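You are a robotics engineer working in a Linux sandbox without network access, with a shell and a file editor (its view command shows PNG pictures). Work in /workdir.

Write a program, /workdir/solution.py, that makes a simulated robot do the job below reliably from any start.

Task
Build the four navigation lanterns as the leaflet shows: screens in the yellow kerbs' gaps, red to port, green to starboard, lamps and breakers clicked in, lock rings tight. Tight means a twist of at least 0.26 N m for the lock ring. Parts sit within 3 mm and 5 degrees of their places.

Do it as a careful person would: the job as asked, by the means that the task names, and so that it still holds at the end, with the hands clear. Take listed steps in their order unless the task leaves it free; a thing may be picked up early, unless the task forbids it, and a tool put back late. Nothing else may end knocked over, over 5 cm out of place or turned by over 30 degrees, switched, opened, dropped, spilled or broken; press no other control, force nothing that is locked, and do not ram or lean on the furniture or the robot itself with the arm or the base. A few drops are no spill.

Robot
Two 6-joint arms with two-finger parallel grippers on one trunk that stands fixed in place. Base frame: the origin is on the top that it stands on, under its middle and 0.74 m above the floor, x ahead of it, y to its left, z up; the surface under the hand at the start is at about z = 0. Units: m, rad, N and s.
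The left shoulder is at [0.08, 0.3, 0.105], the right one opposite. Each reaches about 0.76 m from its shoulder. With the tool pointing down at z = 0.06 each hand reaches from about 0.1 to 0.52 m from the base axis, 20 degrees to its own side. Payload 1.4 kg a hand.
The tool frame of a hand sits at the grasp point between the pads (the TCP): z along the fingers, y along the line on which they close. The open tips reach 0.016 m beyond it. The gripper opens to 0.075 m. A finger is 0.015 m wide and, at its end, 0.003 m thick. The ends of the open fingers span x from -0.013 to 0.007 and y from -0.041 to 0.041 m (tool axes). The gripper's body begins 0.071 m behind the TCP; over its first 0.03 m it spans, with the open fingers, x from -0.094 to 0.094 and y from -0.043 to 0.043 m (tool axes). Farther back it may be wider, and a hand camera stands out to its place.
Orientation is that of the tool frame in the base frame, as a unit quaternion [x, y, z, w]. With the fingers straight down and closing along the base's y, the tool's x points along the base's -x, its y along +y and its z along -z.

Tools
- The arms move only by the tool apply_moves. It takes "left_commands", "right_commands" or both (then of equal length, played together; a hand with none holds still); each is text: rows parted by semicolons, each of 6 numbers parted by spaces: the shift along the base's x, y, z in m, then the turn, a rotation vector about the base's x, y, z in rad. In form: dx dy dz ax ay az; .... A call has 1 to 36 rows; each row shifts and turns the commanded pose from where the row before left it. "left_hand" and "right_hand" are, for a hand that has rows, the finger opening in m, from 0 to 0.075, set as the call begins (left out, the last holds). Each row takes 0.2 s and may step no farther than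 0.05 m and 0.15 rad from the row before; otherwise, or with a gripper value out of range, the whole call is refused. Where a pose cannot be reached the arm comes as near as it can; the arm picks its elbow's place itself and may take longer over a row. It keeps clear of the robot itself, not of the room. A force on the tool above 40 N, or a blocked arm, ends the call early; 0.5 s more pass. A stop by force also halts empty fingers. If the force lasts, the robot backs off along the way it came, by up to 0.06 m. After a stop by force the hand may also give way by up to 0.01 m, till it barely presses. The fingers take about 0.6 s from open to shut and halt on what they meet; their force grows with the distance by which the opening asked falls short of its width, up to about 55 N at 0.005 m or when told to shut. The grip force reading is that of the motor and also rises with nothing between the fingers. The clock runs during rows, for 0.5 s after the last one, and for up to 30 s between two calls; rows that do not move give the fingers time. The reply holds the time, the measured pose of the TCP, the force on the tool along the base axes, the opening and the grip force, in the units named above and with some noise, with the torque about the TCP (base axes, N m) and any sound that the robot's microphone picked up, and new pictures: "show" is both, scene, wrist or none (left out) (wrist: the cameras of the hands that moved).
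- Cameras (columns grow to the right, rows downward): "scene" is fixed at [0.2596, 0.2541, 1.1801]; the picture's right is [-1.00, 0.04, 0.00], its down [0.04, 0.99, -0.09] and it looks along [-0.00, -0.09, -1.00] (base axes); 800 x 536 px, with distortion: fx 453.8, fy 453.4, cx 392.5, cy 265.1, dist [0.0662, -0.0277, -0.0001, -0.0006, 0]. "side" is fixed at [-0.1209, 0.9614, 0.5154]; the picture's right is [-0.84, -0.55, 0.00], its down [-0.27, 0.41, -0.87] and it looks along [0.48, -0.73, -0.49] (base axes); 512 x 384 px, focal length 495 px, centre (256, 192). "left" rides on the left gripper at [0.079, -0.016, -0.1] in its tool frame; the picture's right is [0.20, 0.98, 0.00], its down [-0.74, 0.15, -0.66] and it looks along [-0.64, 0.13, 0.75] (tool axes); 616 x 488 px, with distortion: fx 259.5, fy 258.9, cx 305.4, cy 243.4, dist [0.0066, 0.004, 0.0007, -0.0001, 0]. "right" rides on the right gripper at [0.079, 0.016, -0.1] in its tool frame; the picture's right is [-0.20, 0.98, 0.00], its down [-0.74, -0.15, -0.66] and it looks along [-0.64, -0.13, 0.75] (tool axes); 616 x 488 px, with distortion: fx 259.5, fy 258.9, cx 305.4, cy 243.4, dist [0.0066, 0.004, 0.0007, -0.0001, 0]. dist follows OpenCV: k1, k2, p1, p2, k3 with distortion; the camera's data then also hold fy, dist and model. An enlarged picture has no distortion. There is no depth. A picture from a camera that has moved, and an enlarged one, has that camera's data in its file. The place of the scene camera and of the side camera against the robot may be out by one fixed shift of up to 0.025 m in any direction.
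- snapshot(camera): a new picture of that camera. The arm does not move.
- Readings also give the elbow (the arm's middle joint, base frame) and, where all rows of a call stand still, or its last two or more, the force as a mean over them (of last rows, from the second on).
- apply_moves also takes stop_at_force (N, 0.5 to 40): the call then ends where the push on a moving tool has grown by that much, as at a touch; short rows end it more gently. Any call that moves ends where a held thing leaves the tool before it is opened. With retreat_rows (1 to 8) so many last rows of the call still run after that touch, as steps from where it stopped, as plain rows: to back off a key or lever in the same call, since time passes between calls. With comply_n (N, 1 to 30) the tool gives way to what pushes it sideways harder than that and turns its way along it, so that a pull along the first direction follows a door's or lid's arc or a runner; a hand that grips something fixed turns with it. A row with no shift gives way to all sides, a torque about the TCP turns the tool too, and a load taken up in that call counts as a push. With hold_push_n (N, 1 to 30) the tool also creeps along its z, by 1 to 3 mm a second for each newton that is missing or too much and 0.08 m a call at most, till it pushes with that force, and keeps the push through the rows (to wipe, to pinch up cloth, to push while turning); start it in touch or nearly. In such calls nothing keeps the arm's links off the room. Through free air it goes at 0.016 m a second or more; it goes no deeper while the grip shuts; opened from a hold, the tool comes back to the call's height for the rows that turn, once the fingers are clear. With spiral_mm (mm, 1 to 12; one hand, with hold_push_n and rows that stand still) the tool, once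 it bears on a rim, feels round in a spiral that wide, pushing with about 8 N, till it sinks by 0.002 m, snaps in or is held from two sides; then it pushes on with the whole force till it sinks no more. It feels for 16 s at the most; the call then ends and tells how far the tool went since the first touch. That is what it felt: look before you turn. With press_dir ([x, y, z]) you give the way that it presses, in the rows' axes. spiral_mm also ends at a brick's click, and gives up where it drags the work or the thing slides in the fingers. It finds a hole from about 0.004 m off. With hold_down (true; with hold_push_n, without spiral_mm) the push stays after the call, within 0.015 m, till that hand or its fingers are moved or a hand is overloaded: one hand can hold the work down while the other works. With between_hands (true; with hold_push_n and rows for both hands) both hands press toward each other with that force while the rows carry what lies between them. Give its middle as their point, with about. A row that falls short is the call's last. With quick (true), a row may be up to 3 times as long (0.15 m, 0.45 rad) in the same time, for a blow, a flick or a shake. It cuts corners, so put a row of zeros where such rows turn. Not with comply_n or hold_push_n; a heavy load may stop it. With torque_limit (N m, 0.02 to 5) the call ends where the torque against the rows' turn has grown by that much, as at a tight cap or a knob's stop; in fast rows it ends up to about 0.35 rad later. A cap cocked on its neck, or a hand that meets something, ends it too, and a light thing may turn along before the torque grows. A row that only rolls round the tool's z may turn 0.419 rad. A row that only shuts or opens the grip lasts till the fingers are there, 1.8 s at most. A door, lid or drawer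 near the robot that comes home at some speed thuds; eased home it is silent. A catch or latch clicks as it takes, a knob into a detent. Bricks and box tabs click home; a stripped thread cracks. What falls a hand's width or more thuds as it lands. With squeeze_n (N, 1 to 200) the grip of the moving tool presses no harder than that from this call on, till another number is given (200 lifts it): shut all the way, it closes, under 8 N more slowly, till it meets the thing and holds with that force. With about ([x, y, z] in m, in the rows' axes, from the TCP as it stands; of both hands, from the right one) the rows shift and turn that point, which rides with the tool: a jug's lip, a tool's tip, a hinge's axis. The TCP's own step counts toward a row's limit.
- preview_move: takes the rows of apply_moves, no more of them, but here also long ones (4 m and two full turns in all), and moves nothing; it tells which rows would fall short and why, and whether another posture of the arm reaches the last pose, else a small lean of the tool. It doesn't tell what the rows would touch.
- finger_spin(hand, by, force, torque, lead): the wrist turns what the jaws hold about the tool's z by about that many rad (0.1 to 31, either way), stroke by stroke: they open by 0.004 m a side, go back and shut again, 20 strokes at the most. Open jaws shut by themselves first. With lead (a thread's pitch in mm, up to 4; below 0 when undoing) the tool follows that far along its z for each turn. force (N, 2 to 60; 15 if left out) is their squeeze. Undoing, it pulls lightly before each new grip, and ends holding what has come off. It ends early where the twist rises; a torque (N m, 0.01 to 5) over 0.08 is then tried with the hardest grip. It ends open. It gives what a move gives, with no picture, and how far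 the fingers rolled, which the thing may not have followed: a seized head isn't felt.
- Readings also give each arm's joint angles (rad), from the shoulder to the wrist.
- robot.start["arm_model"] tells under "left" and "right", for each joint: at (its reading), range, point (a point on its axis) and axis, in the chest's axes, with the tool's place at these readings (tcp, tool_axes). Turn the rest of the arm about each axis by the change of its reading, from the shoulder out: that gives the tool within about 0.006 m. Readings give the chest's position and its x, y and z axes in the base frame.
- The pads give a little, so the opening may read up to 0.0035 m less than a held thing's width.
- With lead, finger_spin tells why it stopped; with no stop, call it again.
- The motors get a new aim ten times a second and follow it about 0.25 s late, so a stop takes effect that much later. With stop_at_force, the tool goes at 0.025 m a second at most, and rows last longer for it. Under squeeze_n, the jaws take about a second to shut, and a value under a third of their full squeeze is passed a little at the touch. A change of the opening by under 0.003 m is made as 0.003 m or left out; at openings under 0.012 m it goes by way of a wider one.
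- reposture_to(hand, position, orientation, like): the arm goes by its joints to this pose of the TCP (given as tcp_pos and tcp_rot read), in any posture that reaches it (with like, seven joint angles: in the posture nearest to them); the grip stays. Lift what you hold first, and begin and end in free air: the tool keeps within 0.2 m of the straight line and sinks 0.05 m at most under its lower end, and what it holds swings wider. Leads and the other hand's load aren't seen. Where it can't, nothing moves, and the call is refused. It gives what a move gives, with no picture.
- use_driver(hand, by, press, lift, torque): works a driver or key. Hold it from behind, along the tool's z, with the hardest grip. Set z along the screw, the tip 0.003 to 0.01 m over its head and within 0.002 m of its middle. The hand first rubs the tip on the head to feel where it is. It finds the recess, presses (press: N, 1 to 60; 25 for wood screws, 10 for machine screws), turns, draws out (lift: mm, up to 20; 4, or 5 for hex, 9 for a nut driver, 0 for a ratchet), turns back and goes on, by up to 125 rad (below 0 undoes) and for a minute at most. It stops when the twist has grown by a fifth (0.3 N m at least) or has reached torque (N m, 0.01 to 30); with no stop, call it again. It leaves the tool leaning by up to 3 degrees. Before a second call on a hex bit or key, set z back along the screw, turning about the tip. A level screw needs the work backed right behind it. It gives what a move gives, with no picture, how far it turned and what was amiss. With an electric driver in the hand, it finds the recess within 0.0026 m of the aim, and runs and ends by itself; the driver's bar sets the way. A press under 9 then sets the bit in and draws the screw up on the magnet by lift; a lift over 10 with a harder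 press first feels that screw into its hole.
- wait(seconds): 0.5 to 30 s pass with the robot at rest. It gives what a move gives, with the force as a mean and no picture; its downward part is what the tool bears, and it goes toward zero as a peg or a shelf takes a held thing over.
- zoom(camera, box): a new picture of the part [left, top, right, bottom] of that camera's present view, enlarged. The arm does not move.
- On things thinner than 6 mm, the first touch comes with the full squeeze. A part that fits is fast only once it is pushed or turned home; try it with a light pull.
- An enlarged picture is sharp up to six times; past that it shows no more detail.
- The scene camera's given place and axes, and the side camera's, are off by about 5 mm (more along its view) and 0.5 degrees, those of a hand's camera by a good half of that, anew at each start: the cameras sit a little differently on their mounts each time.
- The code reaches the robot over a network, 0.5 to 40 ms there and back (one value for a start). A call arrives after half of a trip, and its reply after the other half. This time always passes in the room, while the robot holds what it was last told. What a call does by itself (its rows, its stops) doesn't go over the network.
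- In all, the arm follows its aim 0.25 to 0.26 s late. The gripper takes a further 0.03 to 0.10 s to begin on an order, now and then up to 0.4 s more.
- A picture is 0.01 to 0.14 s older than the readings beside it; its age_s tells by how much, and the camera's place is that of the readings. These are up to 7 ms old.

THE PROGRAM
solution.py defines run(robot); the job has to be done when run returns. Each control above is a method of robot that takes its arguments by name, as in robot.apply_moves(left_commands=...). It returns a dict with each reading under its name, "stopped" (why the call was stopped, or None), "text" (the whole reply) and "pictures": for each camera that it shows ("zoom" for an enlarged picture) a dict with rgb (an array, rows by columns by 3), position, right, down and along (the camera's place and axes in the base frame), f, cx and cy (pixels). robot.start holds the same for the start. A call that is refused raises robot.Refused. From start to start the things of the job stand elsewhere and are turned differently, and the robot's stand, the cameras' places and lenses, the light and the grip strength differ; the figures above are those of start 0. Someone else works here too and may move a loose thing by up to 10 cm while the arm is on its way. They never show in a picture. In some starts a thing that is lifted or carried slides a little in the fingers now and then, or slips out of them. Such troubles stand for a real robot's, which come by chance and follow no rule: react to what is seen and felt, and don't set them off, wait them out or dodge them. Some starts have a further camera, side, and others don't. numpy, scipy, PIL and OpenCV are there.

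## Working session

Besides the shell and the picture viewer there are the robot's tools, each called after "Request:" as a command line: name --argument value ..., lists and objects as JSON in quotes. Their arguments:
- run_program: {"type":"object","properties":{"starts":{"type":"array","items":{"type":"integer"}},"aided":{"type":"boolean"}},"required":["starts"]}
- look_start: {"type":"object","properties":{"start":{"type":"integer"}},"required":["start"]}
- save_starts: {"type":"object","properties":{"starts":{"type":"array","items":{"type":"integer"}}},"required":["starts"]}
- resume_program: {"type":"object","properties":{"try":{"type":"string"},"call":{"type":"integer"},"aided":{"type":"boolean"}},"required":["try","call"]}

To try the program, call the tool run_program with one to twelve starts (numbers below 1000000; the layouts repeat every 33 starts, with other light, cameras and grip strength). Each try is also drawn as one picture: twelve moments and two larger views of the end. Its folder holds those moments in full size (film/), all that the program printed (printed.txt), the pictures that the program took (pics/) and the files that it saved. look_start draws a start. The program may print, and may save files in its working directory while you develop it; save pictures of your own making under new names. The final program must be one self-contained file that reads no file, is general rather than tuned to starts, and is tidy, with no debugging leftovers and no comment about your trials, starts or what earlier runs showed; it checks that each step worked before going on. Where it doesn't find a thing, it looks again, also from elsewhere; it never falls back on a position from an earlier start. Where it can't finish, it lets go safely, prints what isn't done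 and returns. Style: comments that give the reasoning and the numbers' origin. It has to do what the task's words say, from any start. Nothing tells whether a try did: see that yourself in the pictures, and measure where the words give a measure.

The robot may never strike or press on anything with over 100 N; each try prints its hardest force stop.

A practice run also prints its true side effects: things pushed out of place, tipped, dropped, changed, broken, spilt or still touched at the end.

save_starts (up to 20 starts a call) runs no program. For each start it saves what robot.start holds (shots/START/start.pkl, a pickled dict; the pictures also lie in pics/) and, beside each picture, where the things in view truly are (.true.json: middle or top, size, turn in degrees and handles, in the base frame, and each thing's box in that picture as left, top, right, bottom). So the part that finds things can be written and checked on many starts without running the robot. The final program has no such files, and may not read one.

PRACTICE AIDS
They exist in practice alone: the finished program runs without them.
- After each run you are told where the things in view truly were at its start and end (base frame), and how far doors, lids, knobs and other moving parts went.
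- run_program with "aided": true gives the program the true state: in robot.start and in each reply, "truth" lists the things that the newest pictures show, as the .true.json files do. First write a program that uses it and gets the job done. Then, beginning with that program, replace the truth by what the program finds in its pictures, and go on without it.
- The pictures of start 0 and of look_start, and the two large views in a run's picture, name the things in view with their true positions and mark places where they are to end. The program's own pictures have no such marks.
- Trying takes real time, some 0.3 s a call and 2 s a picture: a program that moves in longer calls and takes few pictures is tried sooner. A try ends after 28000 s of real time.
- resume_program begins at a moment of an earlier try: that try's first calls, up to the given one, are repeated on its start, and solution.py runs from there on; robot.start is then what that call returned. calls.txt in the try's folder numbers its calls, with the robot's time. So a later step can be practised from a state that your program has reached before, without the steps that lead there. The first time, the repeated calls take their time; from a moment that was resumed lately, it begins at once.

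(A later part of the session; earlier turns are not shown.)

```bash
cd /workdir && cat src/e_plan.py && cat ed.py final.py build.py
```

```text
# ------------------------------------------------------------------------------------------- ways to hold a part

def free_opening(width, spare=14 * MM):
    """The opening at which the fingers pass a part with room to spare."""
    return min(width + spare, FULLY_OPEN)


def grip_table(rows):
    """Grips as an array of records, from rows of pinch, height (mm), lean (degrees), spare opening (mm) and doubt.

    A pinch is a frame on the part's underside, its y along the line on which the fingers close, a width and a doubt.
    The tool may lean about that line by any angle: over a standing part it leans little, over a lying one by about
    a right angle. Half of that serves both, and so stands a lying part up. The doubt adds to a grip's cost.
    """
    return np.rec.array([(raised(frame, height * MM) @ turn(1, -lean * DEG) @ DOWN @ shift(*-PAD), width,
                          free_opening(width, spare * MM), doubt + more)
                         for (frame, width, doubt), height, lean, spare, more in rows],
                        dtype=[('pose', float, (4, 4)), ('width', float), ('opening', float), ('doubt', float)])


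def pinch(width, heading=0.0, doubt=0.0):
    return turn(2, heading * DEG), width * MM, doubt


class Kind:
    """A kind of part: its shape, the turns that leave it looking the same, how it can rest and how it is held."""

    LEANS = (0, 6, 14, 24, 35, 45, 52, 65, 78, 90, 105, 120, 135, 155, 180, -8, -20, -33, -40, -45, -50, -60, -75, -90,
             -105, -120, -135, -155)

    def __init__(self, name, shape, pinches, heights, symmetries, rests, squeeze, stands=(), odd=()):
        """`heights` (mm): where the pads go when the hand comes from the part's top, side and bottom."""
        self.name, self.shape, self.symmetries, self.rests, self.squeeze = name, shape, symmetries, rests, squeeze
        self.round, self.stands = len(symmetries) > 2, list(stands)
        self.lays = [(rank, spin @ rest) for rank, rest in enumerate(self.stands + rests)  # the usual rest has rank 0
                     for spin in (SPINS[:1] if self.round and abs(rest[2, 2]) > 0.9 else SPINS)]
        self.grips = grip_table((one, np.interp(abs(lean), [0, 45, 90, 135, 180], heights), lean, 14, 0)
                                for one, lean in itertools.product(pinches, self.LEANS))
        # Less sure grips, for a part that is hemmed in or far off: near its ends, or with the fingers barely open.
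        top, leans = shape.height / MM - 5, range(-180, 180, 5)
        heights = np.linspace(min(heights) - 2, top, 4)
        odd = [*odd, *((*row, 11 / row[-1]) for row in itertools.product(pinches, heights, leans, (14, 7)))]
        if not self.round:  # one that lies flat leaves the fingers' corners no room, unless they stay a little higher
            beside = [(frame @ shift(x * MM), *rest) for frame, *rest in pinches for x in (-6, -4.5, -3, 3, 4.5, 6)]
            odd += itertools.product(beside, (shape.middle[2] / MM, top - 1), leans[::3], [14], [1.5])
        self.odd_grips = grip_table(odd)


def resting(shape, T):
    """A shape turned by T, with its middle over the origin and its lowest point on the bench."""
    x, y, _ = carry(T, shape.middle)
    return shift(-x, -y, -carry(T, shape.hull)[:, 2].min()) @ T


SPINS = turn(2, np.arange(0, 360, 15) * DEG)
ON_SIDE, ON_HEAD = turn(1, np.pi / 2), turn(1, np.pi)


def short_grips(width, heights):
    """Grips for a round part at the end of the reach: the tips stop up to 8 mm short of its middle, where friction
    still keeps it from slipping out."""
    return [((shift(-short * MM), (width - short / 6) * MM, 0), height, lean, 16, short / 4)
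            for short, height, lean in itertools.product((6, 10, 14), heights, range(30, 67, 2))]


def screen_kind(name, shape):
    """A screen is held across its outside wherever both touching lines fit on the pads, or else by its wall's top."""
    tube, pinches, by_wall = shape.solids[0], [], []
    for frame in turn(2, np.arange(0, 360, 12) * DEG):
        along, across = frame[:3, :2].T
        sides = heading_of(np.array([-across, across]))
        first, second = carry(turn(2, np.clip(sides, -tube.half, tube.half)), [tube.outer, 0, 0])
        skew = abs((second - first) @ along)
        if skew < 5 * MM:  # the more skew they are, the sooner a pad slides off the wall's end
            pinches.append((shift(*(first + second) / 2) @ frame, (second - first) @ across, skew / (4 * MM)))
        for side in sides[np.abs(sides) < tube.half - 30 * DEG]:
            middle = shift(*carry(turn(2, side), [tube.inner, 0, 0])) @ frame  # a flat finger bridges the wall's curve
            for lean in range(-20, 56, 5):
                # The more a finger leans, the wider its wedge is at the rim. These keep that centred and within 19 mm.
                aside = np.interp(lean, [-20, 0, 55], [-3.7, -3.2, 3.4]) * MM
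                height = np.interp(lean, [-20, -5, 45, 55], [34.5, 31, 31, 33])
                by_wall.append(((middle @ shift(aside), 7 * MM, 2), height, lean, 13, 0))
    either_way_up = np.array([np.eye(4), shift(z=shape.height) @ turn(0, np.pi)])
    return Kind(name, shape, pinches, (24, 24, 18, 12, 12), either_way_up,
                [resting(shape, T) for T in (np.eye(4), ON_SIDE, inv(ON_SIDE))], 15, odd=by_wall)


LAMPS = Kind('lamp', LAMP, [pinch(18)], (28, 33, 27, 22, 22), SPINS,
             [resting(LAMP, T) for T in (ON_SIDE, np.eye(4), ON_HEAD)], 30,
             odd=[((turn(0, side * np.pi / 2), LAMP.height, 0), 21, lean, spare, 7 / spare)  # end to end
                  for side, lean, spare in itertools.product((-1, 1), (0, 5, 10), (14, 7))]
             + [((turn(0, skew * DEG), 18 * MM, 0), height, lean, 8 + abs(skew) / 2, abs(skew) / 8)  # askew
                for skew in (-42, -32, -23, 23, 32, 42) for height in (22, 34) for lean in range(-150, 151, 6)])
SCREENS = [screen_kind('wide screen', WIDE_SCREEN), screen_kind('narrow screen', NARROW_SCREEN),
           screen_kind('medium screen', MEDIUM_SCREEN)]
# A lens on its side rests on its flange and its top rim, 3.8 degrees from level.
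LENSES = Kind('lens', LENS, [pinch(42)], (32, 35, 27, 18, 18), SPINS,
              [resting(LENS, T) for T in (np.eye(4), turn(1, 93.8 * DEG), ON_HEAD)], 20,
              odd=short_grips(42, (32, 38, 44)))
RINGS = Kind('lock ring', RING, [pinch(58)], (7, 8, 7, 7, 7), SPINS,
             [resting(RING, T) for T in (np.eye(4), ON_SIDE, ON_HEAD)], 25, odd=short_grips(58, (8, 11)))
# Held by its flat faces, a breaker is seen edge on, which tells little of how it sits in the fingers.
BREAKERS = Kind('breaker', BREAKER, [pinch(20), pinch(8, 90, 2)], (24, 26, 22, 18, 18), SPINS[::12],
                [resting(BREAKER, T) for T in (ON_SIDE, turn(0, np.pi / 2), ON_HEAD)], 40, stands=[shift(z=5.4 * MM)])


class Part:
    def __init__(self, kind, colour, pose, score=1.0):
        self.kind, self.shape, self.colour, self.pose = kind, kind.shape, colour, pose
        self.score = score  # how sure the sighting of it was, up to 1
        self.built, self.tried = False, 0  # how often it was tried to bring it within reach
        self.faint = False  # found by its edges from close by, where its colour didn't give it away

    def middle(self):
        return carry(self.pose, self.shape.middle)

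    def __str__(self):
        return f'{self.colour} {self.kind.name}'.strip()


class Hold:
    """A part in the fingers: its pose in the tool's frame, and the opening that the grip showed."""

    def __init__(self, part, pose, width):
        self.part, self.shape, self.pose, self.width = part, part.shape, pose, width
        self.taken = pose  # where it was when it was last known to have moved


# ---------------------------------------------------------------------------------------------------- clearance

class Prism:
    """An obstacle: a box in its own frame, with its outline widened all round by a radius."""

    def __init__(self, pose, half_x, half_y, radius, bottom, top):
        self.pose, self.inverse = pose, inv(pose)
        self.half, self.radius = np.array([half_x, half_y, (top - bottom) / 2]), radius
        self.middle = np.array([0.0, 0.0, (top + bottom) / 2])

    def distance(self, P):
        beyond = np.abs(P @ self.inverse[:3, :3].T + (self.inverse[:3, 3] - self.middle)) - self.half
        aside = np.maximum(beyond[..., :2], 0)
        aside = np.hypot(aside[..., 0], aside[..., 1]) + np.minimum(beyond[..., :2].max(axis=-1), 0) - self.radius
        above = beyond[..., 2]
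        return np.hypot(np.maximum(aside, 0), np.maximum(above, 0)) + np.minimum(np.maximum(aside, above), 0)


def post(x, y, radius, top):
    return Prism(shift(x, y), 0, 0, radius, -0.05, top)


def prism_round(shape, pose):
    """The obstacle that a part makes."""
    half = np.ptp(shape.hull, axis=0) / 2
    radius = 0 if shape is BREAKER else half[:2].min()
    return Prism(pose @ shift(*shape.middle[:2]), half[0] - radius, half[1] - radius, radius, 0, shape.height)


def clearance(centres, radii, obstacles):
    """The least gap between some obstacles and each set of balls; beyond 3 cm it isn't worked out."""
    gap = np.full(len(centres), 0.03)
    if len(centres):
        anchor = centres[0]
        spread = np.linalg.norm(centres - anchor, axis=-1).max(axis=0) + radii
        for obstacle in obstacles:
            near = obstacle.distance(anchor) < spread + 0.03
            if near.any():
                gap = np.minimum(gap, (obstacle.distance(centres[:, near]) - radii[near]).min(axis=1))
    return gap


def rod(a, b, radius):
    """The obstacle that a link between two points makes."""
    along = unit(b - a)
    pose = shift(*a) @ turn(2, heading_of(along)) @ turn(1, np.arccos(along[2]))
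    return Prism(pose, 0, 0, radius, -radius, np.linalg.norm(b - a) + radius)


def body_balls(arm, q, tools, openings):
    """Centres and radii of balls that outline an arm in some postures; the last eight are its two long links."""
    hand = HAND_BALLS[arm.side]
    centres = carry(tools, hand[:, :3]) + (tools[:, None, :3, 1] * hand[:, 4:] * np.reshape(openings, (-1, 1, 1)))
    joints = carry(arm.stand(), link_points(q))
    links = [joints[:, k] + share * (joints[:, k + 1] - joints[:, k]) for k in (0, 1) for share in (0.25, 0.5, 0.75, 1)]
    others = np.stack([carry(arm.stand(), wrist_motor(q)), *links], axis=1)
    return np.concatenate([centres, others], axis=1), np.r_[hand[:, 3], 0.03, [0.045] * len(links)]


# The robot keeps clear of itself by an outline of its own. These sizes are fitted to what preview_move refuses.
MAST = np.array([(0.03, 0, 0), (-0.184, 0, 0.56)])  # it leans back from between the arms


def trunk_of(arm):
    return shift(*(arm.stand()[:3, 3] + arm.other.stand()[:3, 3]) / 2 - [FOOT[arm.side][0], 0, 0])


def robot_stand(arm):
    """The mast with its foot, and the boxes round the arms' foot plates."""
    trunk = trunk_of(arm)
    return [rod(*carry(trunk, MAST), 0.028), post(*trunk[:2, 3], 0.053, 0.056),
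            *(Prism(one.stand(), 0.036, 0.106, 0, -0.05, 0.063) for one in (arm, arm.other))]


def upper_arm_distance(P, shoulder, elbow, foot):
    """From some points to an upper arm: a rod 20 mm behind the line of its joints, thicker at the shoulder."""
    along = unit(elbow - shoulder)
    P = P - shoulder - 0.02 * np.cross(along, unit(np.cross(UP, shoulder - foot)))
    way = np.clip((P * along).sum(axis=-1, keepdims=True), 0, UPPER_ARM)
    return np.linalg.norm(P - way * along, axis=-1) - np.interp(way[..., 0], [0, 0.1], [0.067, 0.054])


def robot_gap(arm, centres, radii):
    """The gap, good to 6 mm and up to 6 cm, from an arm's balls to its upper arm, the stand and the parked arm."""
    radii = radii - np.minimum(0.6 * radii, 0.009)  # the robot's outline of the hand has no allowance
    other, elbow = arm.other, centres[:, -5:-4]
    shoulder = (4 * centres[:, -8:-7] - elbow) / 3
    own = upper_arm_distance(centres[:, :-8], shoulder, elbow, arm.stand()[:3, 3]) - radii[:-8]
    joints = [*carry(other.stand(), link_points(other.parked)), other.tool_at(other.parked)[:3, 3]]
    links = [rod(a, b, radius) for a, b, radius in zip(joints, joints[1:], (0.062, 0.055, 0.055, 0.07))]
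    return np.minimum(0.03 + clearance(centres, radii + 0.03, robot_stand(arm) + links), own.min(axis=1, initial=1))


# ------------------------------------------------------------------------------------------------------ planning

def grip_costs(arm, tools, openings, rise, obstacles, on_bar, lenient=False):
    """How awkward some tool poses are for an arm that has to rise straight from them; inf where it can't.

    A plan keeps margins; `lenient` lets a grip that has come out a little different use them up.
    """
    lean, cost = np.pi - lean_of(tools), np.full(tools.shape[:-2], np.inf)
    slant = np.abs(tools[..., 2, 1]) * (np.asarray(openings) > 0)  # open fingers have to close on a level line
    fit = (lean < ((51 if on_bar else 75) + 8 * lenient) * DEG) & (slant < 0.28 + 0.1 * lenient)
    q, q_over = arm.joints_for(tools[fit]), arm.joints_for(raised(tools[fit], rise))
    slack = np.minimum(slack_of(q), slack_of(q_over))
    reached = slack > (0.1 if lenient else 1.2) * DEG
    fit[fit] = reached
    tools, openings = tools[fit], np.broadcast_to(openings, fit.shape)[fit]
    centres, radii = body_balls(arm, q[reached], tools, openings)
    above = centres[..., 2] - radii
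    tips, rest = above[:, :16].min(axis=1), above[:, 16:].min(axis=1)  # only the fingers' ends may skim the bench
    body_gap = clearance(centres[:, 36:], radii[36:], obstacles)  # from 0.03 m behind the tips on
    gap = np.min([clearance(centres[:, :36], radii[:36], obstacles), body_gap, rest, 3 * tips], axis=0)
    own_gap = np.minimum(*(robot_gap(arm, some, radii) for some in
                           (centres, body_balls(arm, q_over[reached], raised(tools, rise), openings)[0])))
    failures = sum((np.linalg.norm(tools[:, :3, 3] - T[:3, 3], axis=1) < 0.02)
                   & ((tools[:, :3, :3] * T[:3, :3]).sum(axis=(1, 2)) > 1 + 2 * np.cos(22 * DEG)) for T in arm.shunned)
    # Each term is about 1 where it begins to matter: a 45 degree lean, a 5 mm gap, 3 degrees from a limit.
    # At a seat a lean matters more: a part that is held from the side tips in the fingers when it meets a rim.
    leaning = (lean[fit] / (45 * DEG)) ** 2 + on_bar * ((lean[fit] / (26 * DEG)) ** 2 + (lean[fit] / (28 * DEG)) ** 6)
    tight = ((5 * MM / np.maximum(gap, MM / 2)) ** 2 + (not on_bar) * (12 * MM / np.maximum(body_gap, 4 * MM)) ** 2
             + np.maximum(4 - own_gap / 0.007, 0) ** 2)
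    strained = (3 * DEG / slack[reached]) ** 2 + 8 * slant[fit] + 0.1 * q[reached, 5] ** 2
    free = (gap > (-3 if lenient else 2.5) * MM) & (own_gap > (0 if lenient else 4) * MM)
    cost[fit] = np.where(free, leaning + tight + strained + 20 * failures, np.inf)
    return cost


class Place:
    """A pose for a part, the height to which it is lifted straight from there, and how the arms can hold it so."""

    def __init__(self, pose, rise, on_bar=False):
        self.pose, self.rise, self.on_bar = pose, rise, on_bar
        self.grips = None
        self.costs = self.tools = None  # for each arm and grip: the cost, and the best of the alike tool poses

    def rate(self, kind, grips, arms, obstacles):
        tools = (self.pose @ kind.symmetries)[None] @ grips.pose[:, None]
        openings = grips.opening[:, None]
        costs = np.array([grip_costs(arm, tools, openings, self.rise, obstacles, self.on_bar) for arm in arms])
        self.grips, self.tools = grips, tools[np.arange(len(tools)), costs.argmin(axis=-1)]
        self.costs = costs.min(axis=-1) + (4 if self.on_bar else 1) * grips.doubt
        return self


class Transfer:
    """The best way to take a part from one place to another in one grip."""

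    EFFORT, PER_METRE = 6.0, 4.0  # of one more grip and of carrying, in the units of a grip's cost

    def __init__(self, start, end):
        costs = start.costs + end.costs
        self.arm, _ = best = np.unravel_index(costs.argmin(), costs.shape)
        self.start, self.end, self.grip = start, end, start.grips[best[1]]
        self.takes = start.tools[best]  # the tool's pose
        if DEBUG: self.puts = end.tools[best]
        self.cost = costs.min() + self.EFFORT + self.PER_METRE * np.linalg.norm(end.pose[:3, 3] - start.pose[:3, 3])


def cost_of(route):
    return sum(transfer.cost for transfer in route)


def cheapest_route(start, goal, relays):
    """The transfers that bring a part to its goal, by way of up to three relay places."""
    best = {place: [Transfer(start, place)] for place in [goal] + relays}
    for _ in range(3):
        reached = [place for place in relays if np.isfinite(cost_of(best[place]))]
        if reached:
            so_far = np.array([cost_of(best[place]) + place.costs.ravel() for place in reached])
            spots = np.array([place.pose[:3, 3] for place in reached])
            for place in [goal] + relays:
                carrying = Transfer.PER_METRE * np.linalg.norm(spots - place.pose[:3, 3], axis=1)
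                via = reached[((so_far + place.costs.ravel()).min(axis=1) + carrying).argmin()]
                best[place] = min(best[place], best[via] + [Transfer(via, place)], key=cost_of)
    return best[goal]


def lifted_joints(q, height, span=(0, 1)):
    """A posture with the wrist raised and within a span from the foot; the hand swings outward where it has to."""
    wrist = link_points(q)[3]
    out = np.hypot(wrist[0], wrist[1])
    for swing, inward in itertools.product(np.arange(0, 1.6, 0.05), np.arange(0, 0.12, 0.02)):
        nearer = np.clip(max(out - inward, min(0.2, out)), *span)
        lifted = np.r_[q[0], arm_plane_joints(nearer, wrist[2] + height, pitch_of(q) - swing), q[4:]]
        if slack_of(lifted) > min(slack_of(q), 2 * DEG) - 1e-6:
            return lifted
    return q


def path_gap(arm, postures, obstacles):
    """The least gap along a path, less what its ends already lack; 12 mm or more counts as free."""
    q = joint_path(postures, 0.04)
    tools = arm.tool_at(q)
    centres, radii = body_balls(arm, q, tools, arm.held.width if arm.held else arm.opening)
    if arm.held:
        load = carry(tools @ arm.held.pose, arm.held.shape.hull[::2])
        centres, radii = np.concatenate([load, centres], axis=1), np.r_[np.zeros(load.shape[1]), radii]
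    gap = np.concatenate([np.minimum(clearance(some, radii, obstacles), robot_gap(arm, some, radii) - 4 * MM)
                          for some in np.array_split(centres, 6) if len(some)])
    gap = np.minimum(gap, (centres[..., 2] - radii).min(axis=1))
    way = np.r_[0, np.linalg.norm(np.diff(centres, axis=0), axis=-1).max(axis=1).cumsum()]
    allowed = np.minimum(gap[0] - MM + 0.1 * way, gap[-1] - MM + 0.1 * (way[-1] - way))
    return (gap + np.maximum(12 * MM - allowed, 0)).min()


def paths_to(arm, goal):
    """Ways to a posture, low ones first, so that a slip falls least; later ones go farther in or out, or at random."""
    start = arm.joints()
    yield [start, goal]
    for span, height in itertools.product(((0, 1), (0.22, 1), (0, 0.28), (0, 0.18)), (0.02, 0.04, 0.07, 0.11, 0.16)):
        (up, down), between = ([lifted_joints(q, height, one) for q in (start, goal)] for one in ((0, 1), span))
        if span[1] < 1:
            yield [start, up, *between, down, goal]
        yield [start, *between, goal]
    for height, lead in itertools.product((0.04, 0.1), (0, 1)):
        up, down = lifted_joints(start, height), lifted_joints(goal, height)
        yield [start, up, np.r_[up[0], down[1:]] if lead else np.r_[down[0], up[1:]], down, goal]
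        yield [start, up, *[np.r_[q[0], FOLDED] for q in (up, down)][lead:], down, goal]
    for noise in np.random.default_rng(0).normal(0, [0.25, 0.15, 0.15, 0.2, 0.2, 0.4], (80, 2, 6)):
        between = np.array([lifted_joints(q, 0.06, (0.18, 0.35)) for q in (start, goal)]) + noise
        if slack_of(between).min() > 2 * DEG:
            yield [start, *between, goal]


def free_path(arm, goal, obstacles, beyond=()):
    """Postures that lead to `goal` clear of everything. The robot also has to allow the postures `beyond` it."""
    tight = []
    for path in paths_to(arm, goal):
        gap = path_gap(arm, path, obstacles)
        if gap >= 12 * MM and arm.may_swing([*path[1:], *beyond]):
            return path[1:]
        if 5 * MM < gap < 12 * MM:
            tight.append((gap, path[1:]))
    for _, path in sorted(tight, key=lambda one: -one[0]):
        if arm.may_swing([*path, *beyond]):
            return path
    raise NoWay(f'the {arm.side} arm has no free way there')

import os
def _p(path):
    if os.path.exists(path) and not os.path.isdir(path): return path
    return '/workdir/src/'+path+('' if path.endswith('.py') else '.py')
def sub(path,old,new):
    path=_p(path);s=open(path).read(); assert s.count(old)==1,(path,old,s.count(old)); open(path,'w').write(s.replace(old,new))
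def between(path,a,b,new):
    path=_p(path);s=open(path).read(); assert s.count(a)==1,(path,a,s.count(a)); i=s.index(a); j=len(s) if b is None else s.index(b,i); open(path,'w').write(s[:i]+new+s[j:])
import glob,re,sys
src=''.join(open(f).read() for f in sorted(glob.glob('/workdir/src/[a-y]_*.py')))
src=''.join(l for l in src.splitlines(True) if not re.match(r'\s*if DEBUG\b',l))
assert 'DEBUG' not in src
out=sys.argv[1] if len(sys.argv)>1 else '/workdir/solution.py'
open(out,'w').write(src);compile(src,out,'exec')
for i,l in enumerate(src.split('\n')):
    if len(l)>120: print(i+1,len(l),l.strip())
print(len(src.split('\n')),'lines')
import glob,sys
src=''.join(open(f).read() for f in sorted(glob.glob('/workdir/src/[a-y]_*.py')))
for f in sys.argv[1:]: src+='\n\n'+open(f).read()
open('/workdir/solution.py','w').write(src)
compile(src,'solution.py','exec')
```

```bash
cd /workdir && cat src/a_base.py | sed -n 1,60p; cat src/d_arm.py
```

```text
"""Builds the four navigation lanterns in the leaflet's order: lamps, screens, lenses, lock rings, breakers.

The arms' readings are some millimetres and degrees off, and the fits leave under a millimetre of play. So every
pose comes from fitting a wire model to the edges in a picture: the scene camera finds the bar and the parts,
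views of the bar calibrate each arm, and before each fit the hand's camera sees the held part and its seat together.

Poses are 4 x 4 matrices, in metres. The world frame is the base frame as the scene camera sees it, with z = 0 on
the bench.
"""
import itertools

import cv2
import numpy as np
from scipy.optimize import least_squares
from scipy.spatial.transform import Rotation

MM = 1e-3
DEG = np.pi / 180
UP = np.array([0.0, 0.0, 1.0])


class Trouble(Exception):
    """A step did not work; the caller may look again and repeat it."""


class NoWay(Trouble):
    """A move was not begun."""


# ------------------------------------------------------------------------------------------------------- poses

def shift(x=0.0, y=0.0, z=0.0):
    T = np.eye(4)
    T[:3, 3] = x, y, z
    return T


def turn(axis, angle):
    """A turn about the x (0), y (1) or z (2) axis; an array of angles gives an array of turns."""
    T = np.zeros(np.shape(angle) + (4, 4))
    i, j = (axis + 1) % 3, (axis + 2) % 3
    T[..., axis, axis] = T[..., 3, 3] = 1
    T[..., i, i] = T[..., j, j] = np.cos(angle)
    T[..., j, i] = np.sin(angle)
    T[..., i, j] = -T[..., j, i]
    return T


def pose_of(six):
    """The pose with a shift six[:3] and a rotation vector six[3:]."""
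    T = shift(*six[:3])
    T[:3, :3] = cv2.Rodrigues(np.array(six[3:], float))[0]
    return T


def six_of(T):
    return np.r_[T[:3, 3], Rotation.from_matrix(T[:3, :3]).as_rotvec()]


def inv(T):

# ---------------------------------------------------------------------------------------------------- the arms

class Rig:
    """The robot and its latest readings."""

    def __init__(self, robot):
        self.robot, self.readings = robot, dict(robot.start)
        self.snapped = False  # whether the microphone has heard a part click home

    def call(self, control, **arguments):
        try:
            reply = getattr(self.robot, control)(**arguments)
        except self.robot.Refused as refusal:
            raise NoWay(f'the robot refused a call: {refusal}') from refusal
        self.readings.update(reply)
        self.snapped |= any(line.startswith('heard') and 'snap' in line for line in reply['text'].splitlines())
        if DEBUG: heard(reply)
        return reply

    def picture(self, camera, box=None):
        if box is None:
            return View(self.call('snapshot', camera=camera)['pictures'][camera], camera)
        box = [int(round(edge)) for edge in box]
        return View(self.call('zoom', camera=camera, box=box)['pictures']['zoom'], camera)


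def zoom_box(view, points, least):
    """A box of the picture's own proportions round some points, at least 1/`least` of the picture wide."""
    pixels = view.project(points)
    low, high = pixels.min(axis=0), pixels.max(axis=0)
    size = view.size * np.clip(((high - low) / view.size).max() * 1.25, 1 / least, 1)
    corner = np.clip((low + high - size) / 2, 0, view.size - size)
    return np.r_[corner, corner + size]


FOLDED = np.array([-0.7, 2.3, 0.9, 0, 0])  # all joints but the first: the fingers 0.21 m out and 0.14 m up
UNFOLDED = np.array([0.25, 1.45, 1.15, 0, 0])  # 0.33 m out and as high, with the elbow ahead of the foot
JOINT_STIFFNESS = np.array([80, 80, 80, 40, 40, 15])  # N m/rad, from the motors' torques against their lags


class Arm:
    """One arm with a model of how its readings err. Poses handed in and out are true poses in the world."""

    # The model: joint offsets, sag (rad a metre of lever), the foot's pose, the camera's pose about the fingertips.
    OFFSETS, SAG, STAND, CAMERA = slice(0, 6), slice(6, 12), slice(12, 18), slice(18, 24)
    USUAL = np.r_[np.zeros(6), 0, 0.04, 0.03, 0.15, 0.15, 0, np.zeros(12)]
    SPREAD = np.r_[np.array([1, 1.5, 1.5, 3, 2, 2]) * DEG, 1e-4, 0.02, 0.03, 0.06, 0.06, 1e-4,
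                   [15 * MM] * 3, 0.4 * DEG, 0.4 * DEG, 1 * DEG, [0.3 * MM] * 3, [0.4 * DEG] * 3]
    TIPS = shift(z=0.016)
    ROW_SHIFT, ROW_TURN = 0.045, 0.14  # a little under what one row may step
    MOST_LAG = 9 * MM  # friction doesn't hold the tool back farther than this; something else does

    def __init__(self, rig, side):
        self.rig, self.side, self.other = rig, side, None
        self.errors = self.USUAL.copy()
        self.sightings = []  # read joint angles, and the camera's true pose at them
        self.rest = np.zeros(6)  # what the latest sighting adds to the model, till the arm travels on
        self.take_reading()
        self.aim = self.reading  # the commanded pose
        self.lead = np.zeros(6)  # how far the joints' aims have to lie beyond their goals, against friction
        self.opening = FULLY_OPEN
        self.held = None  # a Hold
        self.parked = self.turned_out(0.4)
        self.shunned = []  # tool poses that the robot refused, or at which a grip failed
        self.whole_view = View(rig.readings['pictures'][side], side)
        self.given_mount = inv(shift(*FOOT[side]) @ self.aim) @ self.whole_view.pose
        self.mount = self.given_mount

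    def turned_out(self, angle, posture=FOLDED):
        return np.r_[angle * np.sign(FOOT[self.side][1]), posture]

    def read(self, name):
        return self.rig.readings[f'{self.side}_{name}']

    def take_reading(self):
        """Notes the tool's pose from the arm's foot, as the motors tell it."""
        self.reading = shift(*(self.read('tcp_pos') - FOOT[self.side]))
        self.reading[:3, :3] = Rotation.from_quat(self.read('tcp_rot')).as_matrix()

    def joints(self):
        return inverse(self.reading)

    def stand(self, errors=None):
        return shift(*FOOT[self.side]) @ pose_of((self.errors if errors is None else errors)[self.STAND])

    def tool_at(self, q, errors=None):
        errors = self.errors if errors is None else errors
        return self.stand(errors) @ forward(q + errors[self.OFFSETS] + errors[self.SAG] * sag_levers(q))

    def camera_in_tool(self, errors=None):
        errors = self.errors if errors is None else errors
        return self.TIPS @ pose_of(errors[self.CAMERA]) @ inv(self.TIPS) @ self.mount

    def tool(self):
        return stepped(self.tool_at(self.joints()), self.rest)

    def joints_for(self, T):
        """The readings at which the tool truly has the pose T; NaN if the arm is too short."""
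        true = inverse(inv(self.stand()) @ stepped(T, -self.rest))
        q = true - self.errors[self.OFFSETS]
        for _ in range(2):
            q = true - self.errors[self.OFFSETS] - self.errors[self.SAG] * sag_levers(q)
        return q

    # ---- looking

    def look(self, points=None, most=4.0):
        """A picture from the hand: the whole view, or up to `most` times enlarged round some points."""
        box = None
        if points is not None:
            self.whole_view.pose = self.tool() @ self.camera_in_tool()
            box = zoom_box(self.whole_view, points, most)
        view = self.rig.picture(self.side, box)
        self.reading = shift(*-FOOT[self.side]) @ view.pose @ inv(self.given_mount)  # the arm may have crept on
        view.joints = self.joints()
        view.opening = self.read('gripper_width')
        self.place_view(view)
        return view

    def place_view(self, view):
        view.tool = stepped(self.tool_at(view.joints), self.rest)
        view.pose = view.tool @ self.camera_in_tool()

    def cover_hand(self, view, with_load=True):
        for piece in finger_pieces(view.opening):
            view.cover(carry(view.tool, piece), 3)
        if self.held and with_load:
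            view.cover(carry(view.tool @ self.held.pose, self.held.shape.hull), 5)

    def cover_body(self, view, q):
        """Marks the arm in some posture, and its foot plate; the hand's own camera sees only its lower end."""
        foot, own = self.stand(), view.camera == self.side
        joints, radii = [foot[:3, 3], *carry(foot, link_points(q))], np.array([40, 48, 62, 58, 62]) * MM
        view.cover_balls(carry(foot, Block(72, 200, 0, 20).hull()), 0.01)
        for k in range(2 if own else 4):
            view.cover_balls(joints[k:k + 2], radii[k:k + 2])
        if not own:
            balls = HAND_BALLS[self.side]
            hand = carry(self.tool_at(q), balls[:, :3] + balls[:, 4:] * [0, self.opening, 0])
            view.cover_balls([*hand[:-4], *joints[-1] + 0.04 * np.r_[np.eye(3), -np.eye(3)]], 0.022)
            view.cover_balls(hand[-4:], 0.03)
            view.cover_balls([joints[-1], carry(foot, wrist_motor(q))], 0.035)

    def find_fingertips(self, views):
        """Corrects the camera's place on the hand from pictures of the open fingers."""
        tips, tool = OpenFingertips(), np.eye(4)
        for view in views:
            view.pose = self.given_mount
        fits = [fit_pose(views, tips, slid(view, tool, best_shift(view, tips, tool, 9 * MM)[1], PAD, False), self.TIPS,
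                         [5 * MM] * 3 + [0.2 * DEG] * 3, np.array([3, 2, 1, 0.5, 0.5]) * MM, expected=tool)
                for view in views]
        fit = max(fits, key=lambda fit: fit.support)
        if DEBUG: note('tips', views[-1], tips, fit, np.eye(4), frame=self.TIPS, keep=len(views) in (1, 4))
        if fit.support > 0.55:  # one finger alone, which does not tell how far away it is, gives 0.5 at the most
            self.mount = inv(fit.pose) @ self.given_mount
        return fit.support > 0.55

    def learn(self, view, camera):
        """Refits the model with the camera's true pose at a picture."""
        self.sightings.append((view.joints, camera))
        ahead = shift(z=0.15)  # the bar is about this far from the camera; there the fits are good to 0.4 mm
        scale = np.r_[[0.4 * MM] * 3, [0.2 * DEG] * 3]

        def misfit(x):
            errors = self.USUAL + x * self.SPREAD
            eye = self.camera_in_tool(errors) @ ahead
            return np.concatenate([step_between(self.tool_at(q, errors) @ eye, seen @ ahead) / scale
                                   for q, seen in self.sightings] + [x])

        x = least_squares(misfit, (self.errors - self.USUAL) / self.SPREAD, loss='soft_l1', f_scale=2, max_nfev=8).x
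        self.errors = self.USUAL + x * self.SPREAD
        self.take_sighting(view, camera)

    def take_sighting(self, view, camera):
        self.rest = step_between(self.tool_at(view.joints), camera @ inv(self.camera_in_tool()))
        self.place_view(view)

    # ---- moving

    def commands(self, rows):
        return {f'{self.side}_commands': ';'.join(' '.join(f'{value:.6f}' for value in row) for row in rows)}

    def may_swing(self, goals):
        """Whether the robot, which keeps clear of itself by its own rules, would go through these postures."""
        path = joint_path([inverse(self.aim), *goals], 0.06)
        poses = forward(path[np.linspace(0, len(path) - 1, min(len(path), 37)).round().astype(int)])
        rows = [step_between(A, B) for A, B in zip(poses, poses[1:])]
        try:
            return 'fall short' not in self.rig.robot.preview_move(**self.commands(rows))['text']
        except self.rig.robot.Refused:
            return False

    def send(self, postures, pause=0, opening=None, **options):
        """Commands a path of postures, then `pause` rows at rest."""
        postures, rows = np.reshape(postures, (-1, 6)), []
        if np.isnan(postures).any():
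            raise NoWay(f'the {self.side} arm does not reach that far')
        aims = [self.aim, *forward(np.clip(postures, JOINT_LOW - 0.015, JOINT_HIGH + 0.015))]
        for step in map(step_between, aims, aims[1:]):
            count = 1 + int(max(np.linalg.norm(step[:3]) / self.ROW_SHIFT, np.linalg.norm(step[3:]) / self.ROW_TURN))
            rows += [step / count] * count
        rows += [np.zeros(6)] * pause
        if opening is not None:
            self.opening = options[f'{self.side}_hand'] = float(np.clip(opening, 0, FULLY_OPEN))
        for first in range(0, len(rows), 36):
            reply = self.rig.call('apply_moves', **self.commands(rows[first:first + 36]), **options)
            self.take_reading()
            if reply['stopped'] or 'out of reach' in reply['text']:
                self.aim, self.lead = self.reading, np.zeros(6)
                raise Trouble(f'the {self.side} arm stopped: {reply["stopped"] or "out of reach"}')
        self.aim = aims[-1]

    def track_aim(self):
        """Corrects what is taken for the commanded pose by the reading of an arm at rest in free air.

        Rows are steps, and the robot drops what it can't reach of one. Friction accounts for a lag of up to 5 mm and
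        0.7 degrees and averages out; the rest shows that the command has gone astray. Gives whether there is any.
        """
        lag, usual = step_between(self.aim, self.reading), np.repeat([5 * MM, 0.7 * DEG], 3)
        astray = lag - np.clip(lag, -usual, usual)
        if DEBUG and astray.any(): print('   lag', self.side, s6(lag))
        self.aim = stepped(self.aim, 0.2 * lag + 0.8 * astray)
        return bool((np.abs(astray) > usual / 2).any())

    def follow(self, poses, **options):
        """One row, or more if it is far, to each pose."""
        self.send(self.joints_for(np.reshape(poses, (-1, 4, 4))) + self.lead, **options)

    def swing(self, goals, **options):
        """Goes straight in the joints' space through some sets of joint angles."""
        self.rest, self.lead = np.zeros(6), np.zeros(6)
        self.send(joint_path([inverse(self.aim), *goals], 0.13)[1:], pause=1, **options)
        if self.track_aim():
            self.send(goals[-1], pause=1)

    def learn_lag(self, q, share):
        self.lead = np.clip(self.lead + share * (q - self.joints()), -2.5 * DEG, 2.5 * DEG)

    def settle(self, T, tolerance, tries=4, **options):
        """Brings the tool to T in spite of friction and play, by always creeping up to it from the same side.

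        That side is above, so the pitch joints lag just as they will on the way down from here.
        """
        q = self.joints_for(T)
        run_up = 2 * (q - self.joints_for(raised(T, -2.5 * MM))) + np.array([0.6, 0, 0, 0, 0.7, 1.0]) * DEG
        if not self.lead.any():  # friction holds a joint back by 0.2 degrees
            self.lead = -0.2 * DEG * np.clip(np.nan_to_num(run_up) / (0.5 * DEG), -1, 1)
        for _ in range(tries):
            self.send([q + self.lead + share * run_up for share in (1, 1, 0.7, 0.45, 0.25, 0.1, 0, 0)], **options)
            miss = step_between(self.tool(), T)
            if np.hypot(*miss[:2]) < tolerance and abs(miss[2]) < 2 * tolerance:
                break
            self.learn_lag(q, 0.8)

    def glide(self, start, end):
        """Goes straight down, and learns from where it arrives how the joints lag. Gives the height that is left."""
        self.follow(line_between(start, end, 6 * MM), pause=1)
        left = self.height_over(end)
        if left < self.MOST_LAG:
            self.learn_lag(self.joints_for(end), 0.9)
        return left

    def descend(self, T, rise, **options):
        """Settles over T and goes straight down to it. Gives the height that is left."""
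        over, near = raised(T, rise), raised(T, 12 * MM)
        self.follow(line_between(self.tool(), over, 0.02)[:-1], pause=0)
        self.settle(over, 1.5 * MM, tries=3, **options)
        if self.glide(over, near) < self.MOST_LAG:
            self.follow(line_between(near, T, 4 * MM), pause=1)
        return self.height_over(T)

    def lift(self, height):
        """Goes straight up, as far as the arm can; the joints' lag changes sides, which costs about 6 mm."""
        top = raised(self.tool(), height + 6 * MM)
        for _ in range(2):
            way = [T for T in line_between(self.tool(), top, 0.01) if slack_of(self.joints_for(T)) > -0.01]
            self.follow(way, pause=1)
            if not way or self.height_over(way[-1]) > -12 * MM or not self.track_aim():
                break

    def height_over(self, T):
        return self.tool()[2, 3] - T[2, 3]

    def push(self, poses, forces):
        """Pushes with one force (N, a vector) after another from some poses: each joint is aimed off by its share."""
        q = self.joints_for(np.array(poses))
        levers = (forward(q[..., None, :] + 1e-5 * np.eye(6)) - forward(q)[..., None, :, :])[..., :3, 3] / 1e-5
        self.send(q + self.lead + (levers * np.array(forces)[:, None]).sum(axis=-1) / JOINT_STIFFNESS)

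    def still_holds(self):
        """Whether the part is still between the fingers; if not, it is forgotten."""
        if self.held and self.read('gripper_width') < 0.6 * self.held.width:
            self.held = None
        return self.held is not None

    def set_fingers(self, opening, squeeze=None):
        options = {} if squeeze is None else {'squeeze_n': squeeze}
        self.send([], pause=3, opening=opening, **options)
        return self.read('gripper_width')
```

```bash
cd /workdir && cat src/f_bench.py; sed -n '/def search/,$p' src/g_survey.py
```

```text
# ---------------------------------------------------------------------------------------------------- the bench

BAR = Bar()
# The bar is screwed to the middle of a 0.85 by 1.4 m top with a wall at its far edge. In the bar's frame:
WALL_X, SIDE_Y = 0.42, 0.75  # other furniture may stand right beside the top
IN_USE = (-0.41, 0.38, -0.68, 0.68)
CELL = 4 * MM  # of the grid that is laid over this part of it
TABS, TABS_X = Block(30, 410, 0, 3), -25 * MM  # the steel tabs at the board's ends
BOARD_CORNERS = np.array(list(itertools.product(BOARD[:2], BOARD[2:], (0, BOARD_TOP))))


def level_grid(frame, x0, x1, y0, y1, pitch):
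    x, y = np.meshgrid(np.arange(x0, x1, pitch), np.arange(y0, y1, pitch), indexing='ij')
    return carry(frame, np.stack([x, y, 0 * x], axis=-1))


def rough_bars(view):
    """Likely poses of the bar ahead of the robot, by its red-brown board round the pale lanterns and labels."""
    pitch, reach, margins = 4 * MM, 0.36, np.array([-0.11, 0.06, -0.21, 0.21])
    board = level_grid(shift(z=BOARD_TOP), *margins, pitch)
    bare = ((board[..., 0] > -0.068) & (board[..., 0] < BOARD[1]) & (np.abs(board[..., 1]) < BOARD[3])
            & ~BAR.contains(board, 3 * MM))
    found = []
    for frame in shift(0.38) @ turn(2, np.arange(-60, 61, 3) * DEG):
        pixels = view.project(level_grid(raised(frame, BOARD_TOP), *margins + reach * np.array([-1, 1, -1, 1]), pitch))
        red, green, _ = np.moveaxis(np.log(view.sample(pixels) + 5), -1, 0)
        shown = view.shows(pixels)
        # The board's red exceeds its green by 0.3 to 0.7 (log) more than that of the bench does, or 0.15 in glare.
        brown = np.clip((red - green - np.percentile((red - green)[shown], 35) - 0.05) / 0.15, 0, 1) * shown
        scores = cv2.matchTemplate(brown.astype(np.float32), np.where(bare, 1, -0.7).astype(np.float32), cv2.TM_CCORR)
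        for _ in range(3):
            _, score, _, (j, i) = cv2.minMaxLoc(scores)
            cv2.circle(scores, (j, i), 20, -1e6, -1)
            found.append((score, frame @ shift(i * pitch - reach, j * pitch - reach)))
    chosen = []
    for _, pose in sorted(found, key=lambda one: -one[0]):
        if all(np.linalg.norm(pose[:3, 3] - other[:3, 3]) > 0.04 for other in chosen):
            chosen.append(pose)
    return chosen[:8]


def fit_bar_from_above(view, rough):
    return fit_pose([view], BAR, rough, rough, [8 * MM, 8 * MM, 25 * MM, 0.05 * DEG, 0.05 * DEG, 2 * DEG],
                    np.array([12, 8, 5, 3, 2, 1, 1]) * MM)


class Clutter:
    """An obstacle: the marked cells of the bench's grid, up to one height."""

    def __init__(self, bar, marked, top):
        self.inverse, self.top = inv(bar @ shift(IN_USE[0], IN_USE[2])), top
        self.away = np.minimum(cv2.distanceTransform((~marked).view(np.uint8), cv2.DIST_L2, 5) * CELL, 1)

    def distance(self, P):
        at = np.round(carry(self.inverse, P)[..., :2] / CELL).astype(int)
        i, j = np.moveaxis(np.clip(at, 0, np.array(self.away.shape) - 1), -1, 0)
        return np.hypot(self.away[i, j], np.maximum(P[..., 2] - self.top, 0))


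class Bench:
    """What is known of the bench: the bar's pose, the parts, and everything else that is in the way."""

    def __init__(self):
        self.bar = None
        self.parts, self.fixtures, self.clutter = [], [], []
        self.unseen = None  # a Clutter of the cells that no picture has shown

    def on_bar(self, station, x=0.0, z=0.0):
        return self.bar @ shift(x, STATION_Y[station], z)

    def loose(self, kind=None, colour=None):
        return [part for part in self.parts if not part.built and kind in (None, part.kind)
                and colour in (None, part.colour)]

    def forget(self, part):
        self.parts = [other for other in self.parts if other is not part]

    def obstacles(self, *without):
        x0, x1, _, y1 = BOARD
        found = [Prism(self.bar @ shift((x0 + x1) / 2), (x1 - x0) / 2, y1, 0, -0.05, BOARD_TOP),
                 Prism(self.bar @ shift(TABS_X), TABS.x, TABS.y, 0, -0.05, TABS.top)]
        for station in range(4):
            found += [Prism(self.on_bar(station), 0, 0, radius * MM, 0, top)
                      for radius, top in ((30, FOOT_TOP), (24.5, NECK_TOP), (17, COLLAR_TOP))]
            found.append(Prism(self.on_bar(station, HOLDER_X), 9 * MM, 15 * MM, 0, 0, HOLDER_TOP))
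        return found + self.fixtures + self.clutter + [prism_round(part.shape, part.pose) for part in self.parts
                                                       if part not in without]

    def hides(self, P, without=None):
        """Whether points lie in the bar or in a part that stands on it."""
        inside = BAR.contains(carry(inv(self.bar), P), -0.4 * MM)
        for part in self.parts:
            if part.built and part is not without:
                inside |= part.shape.contains(carry(inv(part.pose), P), 0)
        return inside

    def free_spots(self, part, arm):
        """Spots on the bench where a part may be set down for a new grip, the roomiest and handiest first."""
        x, y = np.meshgrid(np.arange(-0.27, 0.24, 0.015), np.arange(-0.58, 0.58, 0.015))
        spots = carry(self.bar, np.c_[x.ravel(), y.ravel(), np.full(x.size, 5 * MM)])
        ranges = np.array([np.linalg.norm(spots - foot, axis=1) for foot in FOOT.values()])
        room = np.min([obstacle.distance(spots) for obstacle in self.obstacles(part) + [self.unseen]]
                      + [obstacle.distance(spots) - 0.04 for obstacle in robot_stand(arm)], axis=0) - part.shape.radius
        # The arms are most nimble about 0.28 m from their feet; a spot that both reach is worth more.
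        merit = (np.minimum(room, 0.06) - 0.15 * np.abs(ranges - 0.28).min(axis=0)
                 + 0.02 * np.clip((0.52 - ranges.max(axis=0)) / 0.1, 0, 1))
        merit[(room < 15 * MM) | (spots[:, 0] < 0.05) | (ranges.min(axis=0) > 0.5)] = -np.inf
        chosen = []
        while len(chosen) < 24 and np.isfinite(merit.max()):
            chosen.append(spots[merit.argmax()])
            merit[np.linalg.norm(spots - chosen[-1], axis=1) < 0.06] = -np.inf
        return [shift(x, y) for x, y, _ in chosen]

    def swing(self, arm, q, beyond=(), **options):
        """Takes an arm to a posture by a free way."""
        arm.swing(free_path(arm, q, self.obstacles(), beyond), **options)

    def try_swing(self, arm, q):
        try:
            if joint_distance(arm.joints(), q) > 0.1:
                self.swing(arm, q)
            return True
        except Trouble:
            return False

    def has_room(self, arm, q):
        q = np.atleast_2d(q)
        return clearance(*body_balls(arm, q, arm.tool_at(q), FULLY_OPEN), self.obstacles()) > 0.015

    def cover_built(self, view):
        for part in self.parts:
            if part.built:
                view.cover(carry(part.pose, part.shape.hull))

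    def search_bar(self, view):
        """Finds the bar in a picture from an arm that is not yet calibrated, and so up to 30 mm and 8 degrees off."""
        eye, fits = view.pose, []
        for roll in np.array([0, -3, 3, -6, 6]) * DEG:
            start = eye @ turn(2, roll) @ inv(eye) @ self.bar
            for pixels in likely_shifts(view, BAR, start, 0.28 * view.focal[0], 3):
                pan, tilt = np.arctan(pixels / view.focal)
                T = eye @ turn(1, pan) @ turn(0, -tilt) @ inv(eye) @ start
                fits.append(self.fit_bar(view, T, 30 * MM, (12, 8, 5, 3, 2)))
        fit = max(fits, key=lambda fit: fit.support * fit.count ** 0.25)
        return self.fit_bar(view, fit.pose, 30 * MM, (8, 5, 5, 3, 3, 2, 1, 1))

    def fit_bar(self, view, start, doubt, reaches):
        return fit_pose([view], BAR, start, view.tool, [doubt / 2] * 3 + [doubt / 0.4] * 3, np.array(reaches) * MM,
                        expected=self.bar)

    def sight_bar(self, arm):
        """Takes a picture and corrects the arm's pose by the bar, if enough of that is in view."""
        view = arm.look()
        arm.cover_hand(view)
        self.cover_built(view)
        fit = self.fit_bar(view, self.bar, 4 * MM, (3, 2, 1, 1))
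        if fit.support < 0.8:
            fit = max(fit, self.fit_bar(view, self.bar, 4 * MM, (8, 5, 3, 2, 1, 1)), key=lambda fit: fit.support)
        if DEBUG: note('sight', view, BAR, fit, self.bar, keep=fit.support < 0.7)
        if fit.support > 0.55 and fit.count > 60:
            arm.take_sighting(view, self.bar @ inv(fit.pose) @ view.pose)

    def viewpoints(self, arm):
        """Postures from which the hand sees the bar well from a safe height, the most different ones first."""
        q = np.random.default_rng(0).uniform([-1.6, -0.9, 0.6, -0.3, -0.7, -1.6], [1.6, 1.1, 2.5, 1.45, 0.7, 1.6],
                                             (20000, 6))
        tools = arm.tool_at(q)
        lanterns = np.array([self.on_bar(k, HOLDER_X / 2, FOOT_TOP)[:3, 3] for k in range(4)])
        seen = carry(inv(tools @ arm.camera_in_tool()), lanterns)
        well = ((np.abs(seen[..., :2]) < seen[..., 2:] * [0.8, 0.55]).all(axis=-1)
                & (np.linalg.norm(seen, axis=-1) < 0.4)).sum(axis=1)
        range_ = np.linalg.norm(seen, axis=-1).min(axis=1)
        fit = ((well >= 2) & (tools[:, 2, 3] > 0.11) & (tools[:, 2, 3] < 0.2) & (lean_of(tools) > 130 * DEG)
               & (slack_of(q) > 5 * DEG))
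        centres, radii = body_balls(arm, q[fit], tools[fit], FULLY_OPEN)
        fit[fit] = ((clearance(centres, radii + 0.02, self.obstacles()) > 0.025)
                    & (robot_gap(arm, centres, radii) > 0.045))
        fit &= range_ < np.percentile(range_[fit], 20) + 0.06
        q, chosen = q[fit], [np.argmin(range_[fit] - 0.03 * well[fit])]
        for _ in range(13):
            chosen.append(np.linalg.norm(q[:, None] - q[chosen], axis=-1).min(axis=1).argmax())
        return q[chosen]

    def outlooks(self, arm, spot):
        """Postures in which the hand's camera looks past the fingers at a spot 0.2 m away, each with its cost."""
        tools = SPINS[::2, None, None] @ turn(1, np.array([0, 15, 30, 45, 60]) * DEG)[:, None] @ DOWN @ SPINS[::2]
        tools = shift(*spot) @ tools.reshape(-1, 4, 4) @ shift(z=-0.09)
        costs = grip_costs(arm, tools, FULLY_OPEN, 0.0, self.obstacles(), False)
        view, around = arm.whole_view, spot + arc(0.025, 0, 0.01)[0]
        for k in np.argsort(costs)[:min(40, np.isfinite(costs).sum())]:
            q = arm.joints_for(tools[k])
            view.pose, view.covered[:] = tools[k] @ arm.camera_in_tool(), 0
            arm.cover_body(view, q)
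            yield costs[k] + 30 * np.mean(~view.shows(view.project(around))), arm, q

    def calibrate(self, arm):
        """Fits the camera's mount to four views of the fingertips, and the arm's model to eight of the bar."""
        tips, tips_found = [], False
        for q in self.viewpoints(arm):
            if len(arm.sightings) == 8 or not self.try_swing(arm, q):
                continue
            if len(tips) < 4 or not tips_found:
                tips.append(arm.look(carry(arm.tool(), OpenFingertips().points)))
                tips_found = arm.find_fingertips(tips)
            view = arm.look()
            arm.cover_hand(view)
            fit = (self.search_bar(view) if len(arm.sightings) < 3
                   else self.fit_bar(view, self.bar, 10 * MM, (8, 5, 3, 2, 1, 1)))
            if DEBUG: note('calib', view, BAR, fit, self.bar, keep=fit.support < 0.7, more=tips_found)
            if tips_found and fit.support > 0.72 and fit.count > 200:
                arm.learn(view, self.bar @ inv(fit.pose) @ view.pose)
        if len(arm.sightings) < 4:
            raise Trouble(f'the {arm.side} arm could not be calibrated on the bar')
    def search(self, count):
        """Looks over the bench, with the arms here and there and then with their own cameras, for `count` parts."""
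        likely = np.exp(-(np.linalg.norm(self.cells - self.bench.bar[:3, 3], axis=-1) / 0.5) ** 4)  # round the bar
        worth = likely.copy()
        for _ in range(5):
            for arm in self.arms:
                self.stand_aside(arm, worth)
            shown = self.take_in(self.sharp_scene(worth > 0))
            worth *= np.where(shown, 0.1, 1) * widened(~shown, 0.035)  # a part at the edge may have been cut off
            if len(self.sure_parts()) >= count:
                return
        worth += 10 * likely * widened(self.strange, 0.01)
        known = robot_stand(self.arms[0]) + self.bench.fixtures + self.bench.obstacles()[:2]
        left = np.all([obstacle.distance(self.cells) > 0 for obstacle in known], axis=0)
        hints = [part for part in self.bench.loose() if part.score <= SURE]
        for _ in range(12):
            for part in hints:
                worth[self.cells_near(part.middle(), 0.01)] += 1000 * part.score
            spot = self.cells.reshape(-1, 3)[cv2.GaussianBlur(worth * left, (0, 0), 0.015 / CELL).argmax()] + self.LOW
            shown, hints = self.look_closer(spot)
            worth[shown] *= 0.3
            left &= ~self.cells_near(spot, 0.035)
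            if len(self.sure_parts()) >= count:
                return

    def cells_near(self, point, within):
        return np.linalg.norm((self.cells - point)[..., :2], axis=-1) < within

    def look_closer(self, spot):
        """Takes a hand over a spot, if one gets there, and identifies what lies there."""
        options = [option for arm in self.arms for option in self.bench.outlooks(arm, spot)]
        for _, arm, q in sorted(options, key=lambda option: option[0] + self.chance.uniform(0, 4))[:5]:
            if self.bench.try_swing(arm.other, arm.other.parked) and self.bench.try_swing(arm, q):
                return self.identify(arm, spot)
        return np.zeros_like(self.seen), []

    def identify(self, arm, spot):
        """Tells by edges and colour which of the missing parts, if any, lies at a spot in a hand's view.

        Gives the cells that the view shows, and what else in it looks like a missing part.
        """
        view, close = arm.look(), arm.look(spot + arc(0.055, 0, 0.04)[0])
        arm.cover_hand(view)
        arm.cover_hand(close)
        far = np.linalg.norm(view.on_level(view.pixels()) - view.pose[:3, 3], axis=-1) > 0.35
        view.covered[far] = 1  # farther off, the slanting view tells less than the scene camera's
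        shown, sure = self.open_bench(view), self.sure_parts()
        if shown.sum() < 100:
            return np.zeros_like(shown), []
        maps, found, hints = colour_maps(view, view.covered == 0), [], []
        readings = parts_in(view, maps)
        for kind, colour, count in SORTS:
            if len(of_sort(sure, kind, colour)) < count:
                hints += of_sort(readings, kind, colour)
                fit = search_resting(close, kind.shape, [shift(*spot[:2]) @ T for _, T in kind.lays], self.bench.hides)
                part = Part(kind, colour, fit.pose, fit.support)
                if DEBUG: note('identify', close, kind.shape, fit, shift(*spot), more=(str(part), spot / MM, np.array(shares_of(view, maps, part)) * 100))
                # A lens's edges are like no other thing's, and a clear one may have little colour of its own.
                part.faint, least = True, 0.2 if kind is LENSES else 0.45
                if fit.support > SURE and fit.count > 50 and shares_of(view, maps, part)[1] > least:
                    found.append(part)
        is_new = lambda part: not any(overlapping(part, other) for other in self.sure_parts())
        self.settle_on([part for part in self.bench.loose() if part.score > SURE or not has_gone(view, maps, part)]
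                       + list(filter(is_new, found)))
        if DEBUG: survey_note(self, view, maps)
        return shown, list(filter(is_new, hints))

    def check(self):
        """Searches again if a part that should be in view is not: someone may have moved it."""
        view = self.picture()
        self.open_bench(view)
        maps = colour_maps(view, view.covered == 0)
        gone = [part for part in self.bench.loose() if has_gone(view, maps, part)]
        if DEBUG and gone: print('gone:', *[(str(p), p.middle()) for p in gone])
        if gone:
            self.search(len(self.sure_parts()))
```

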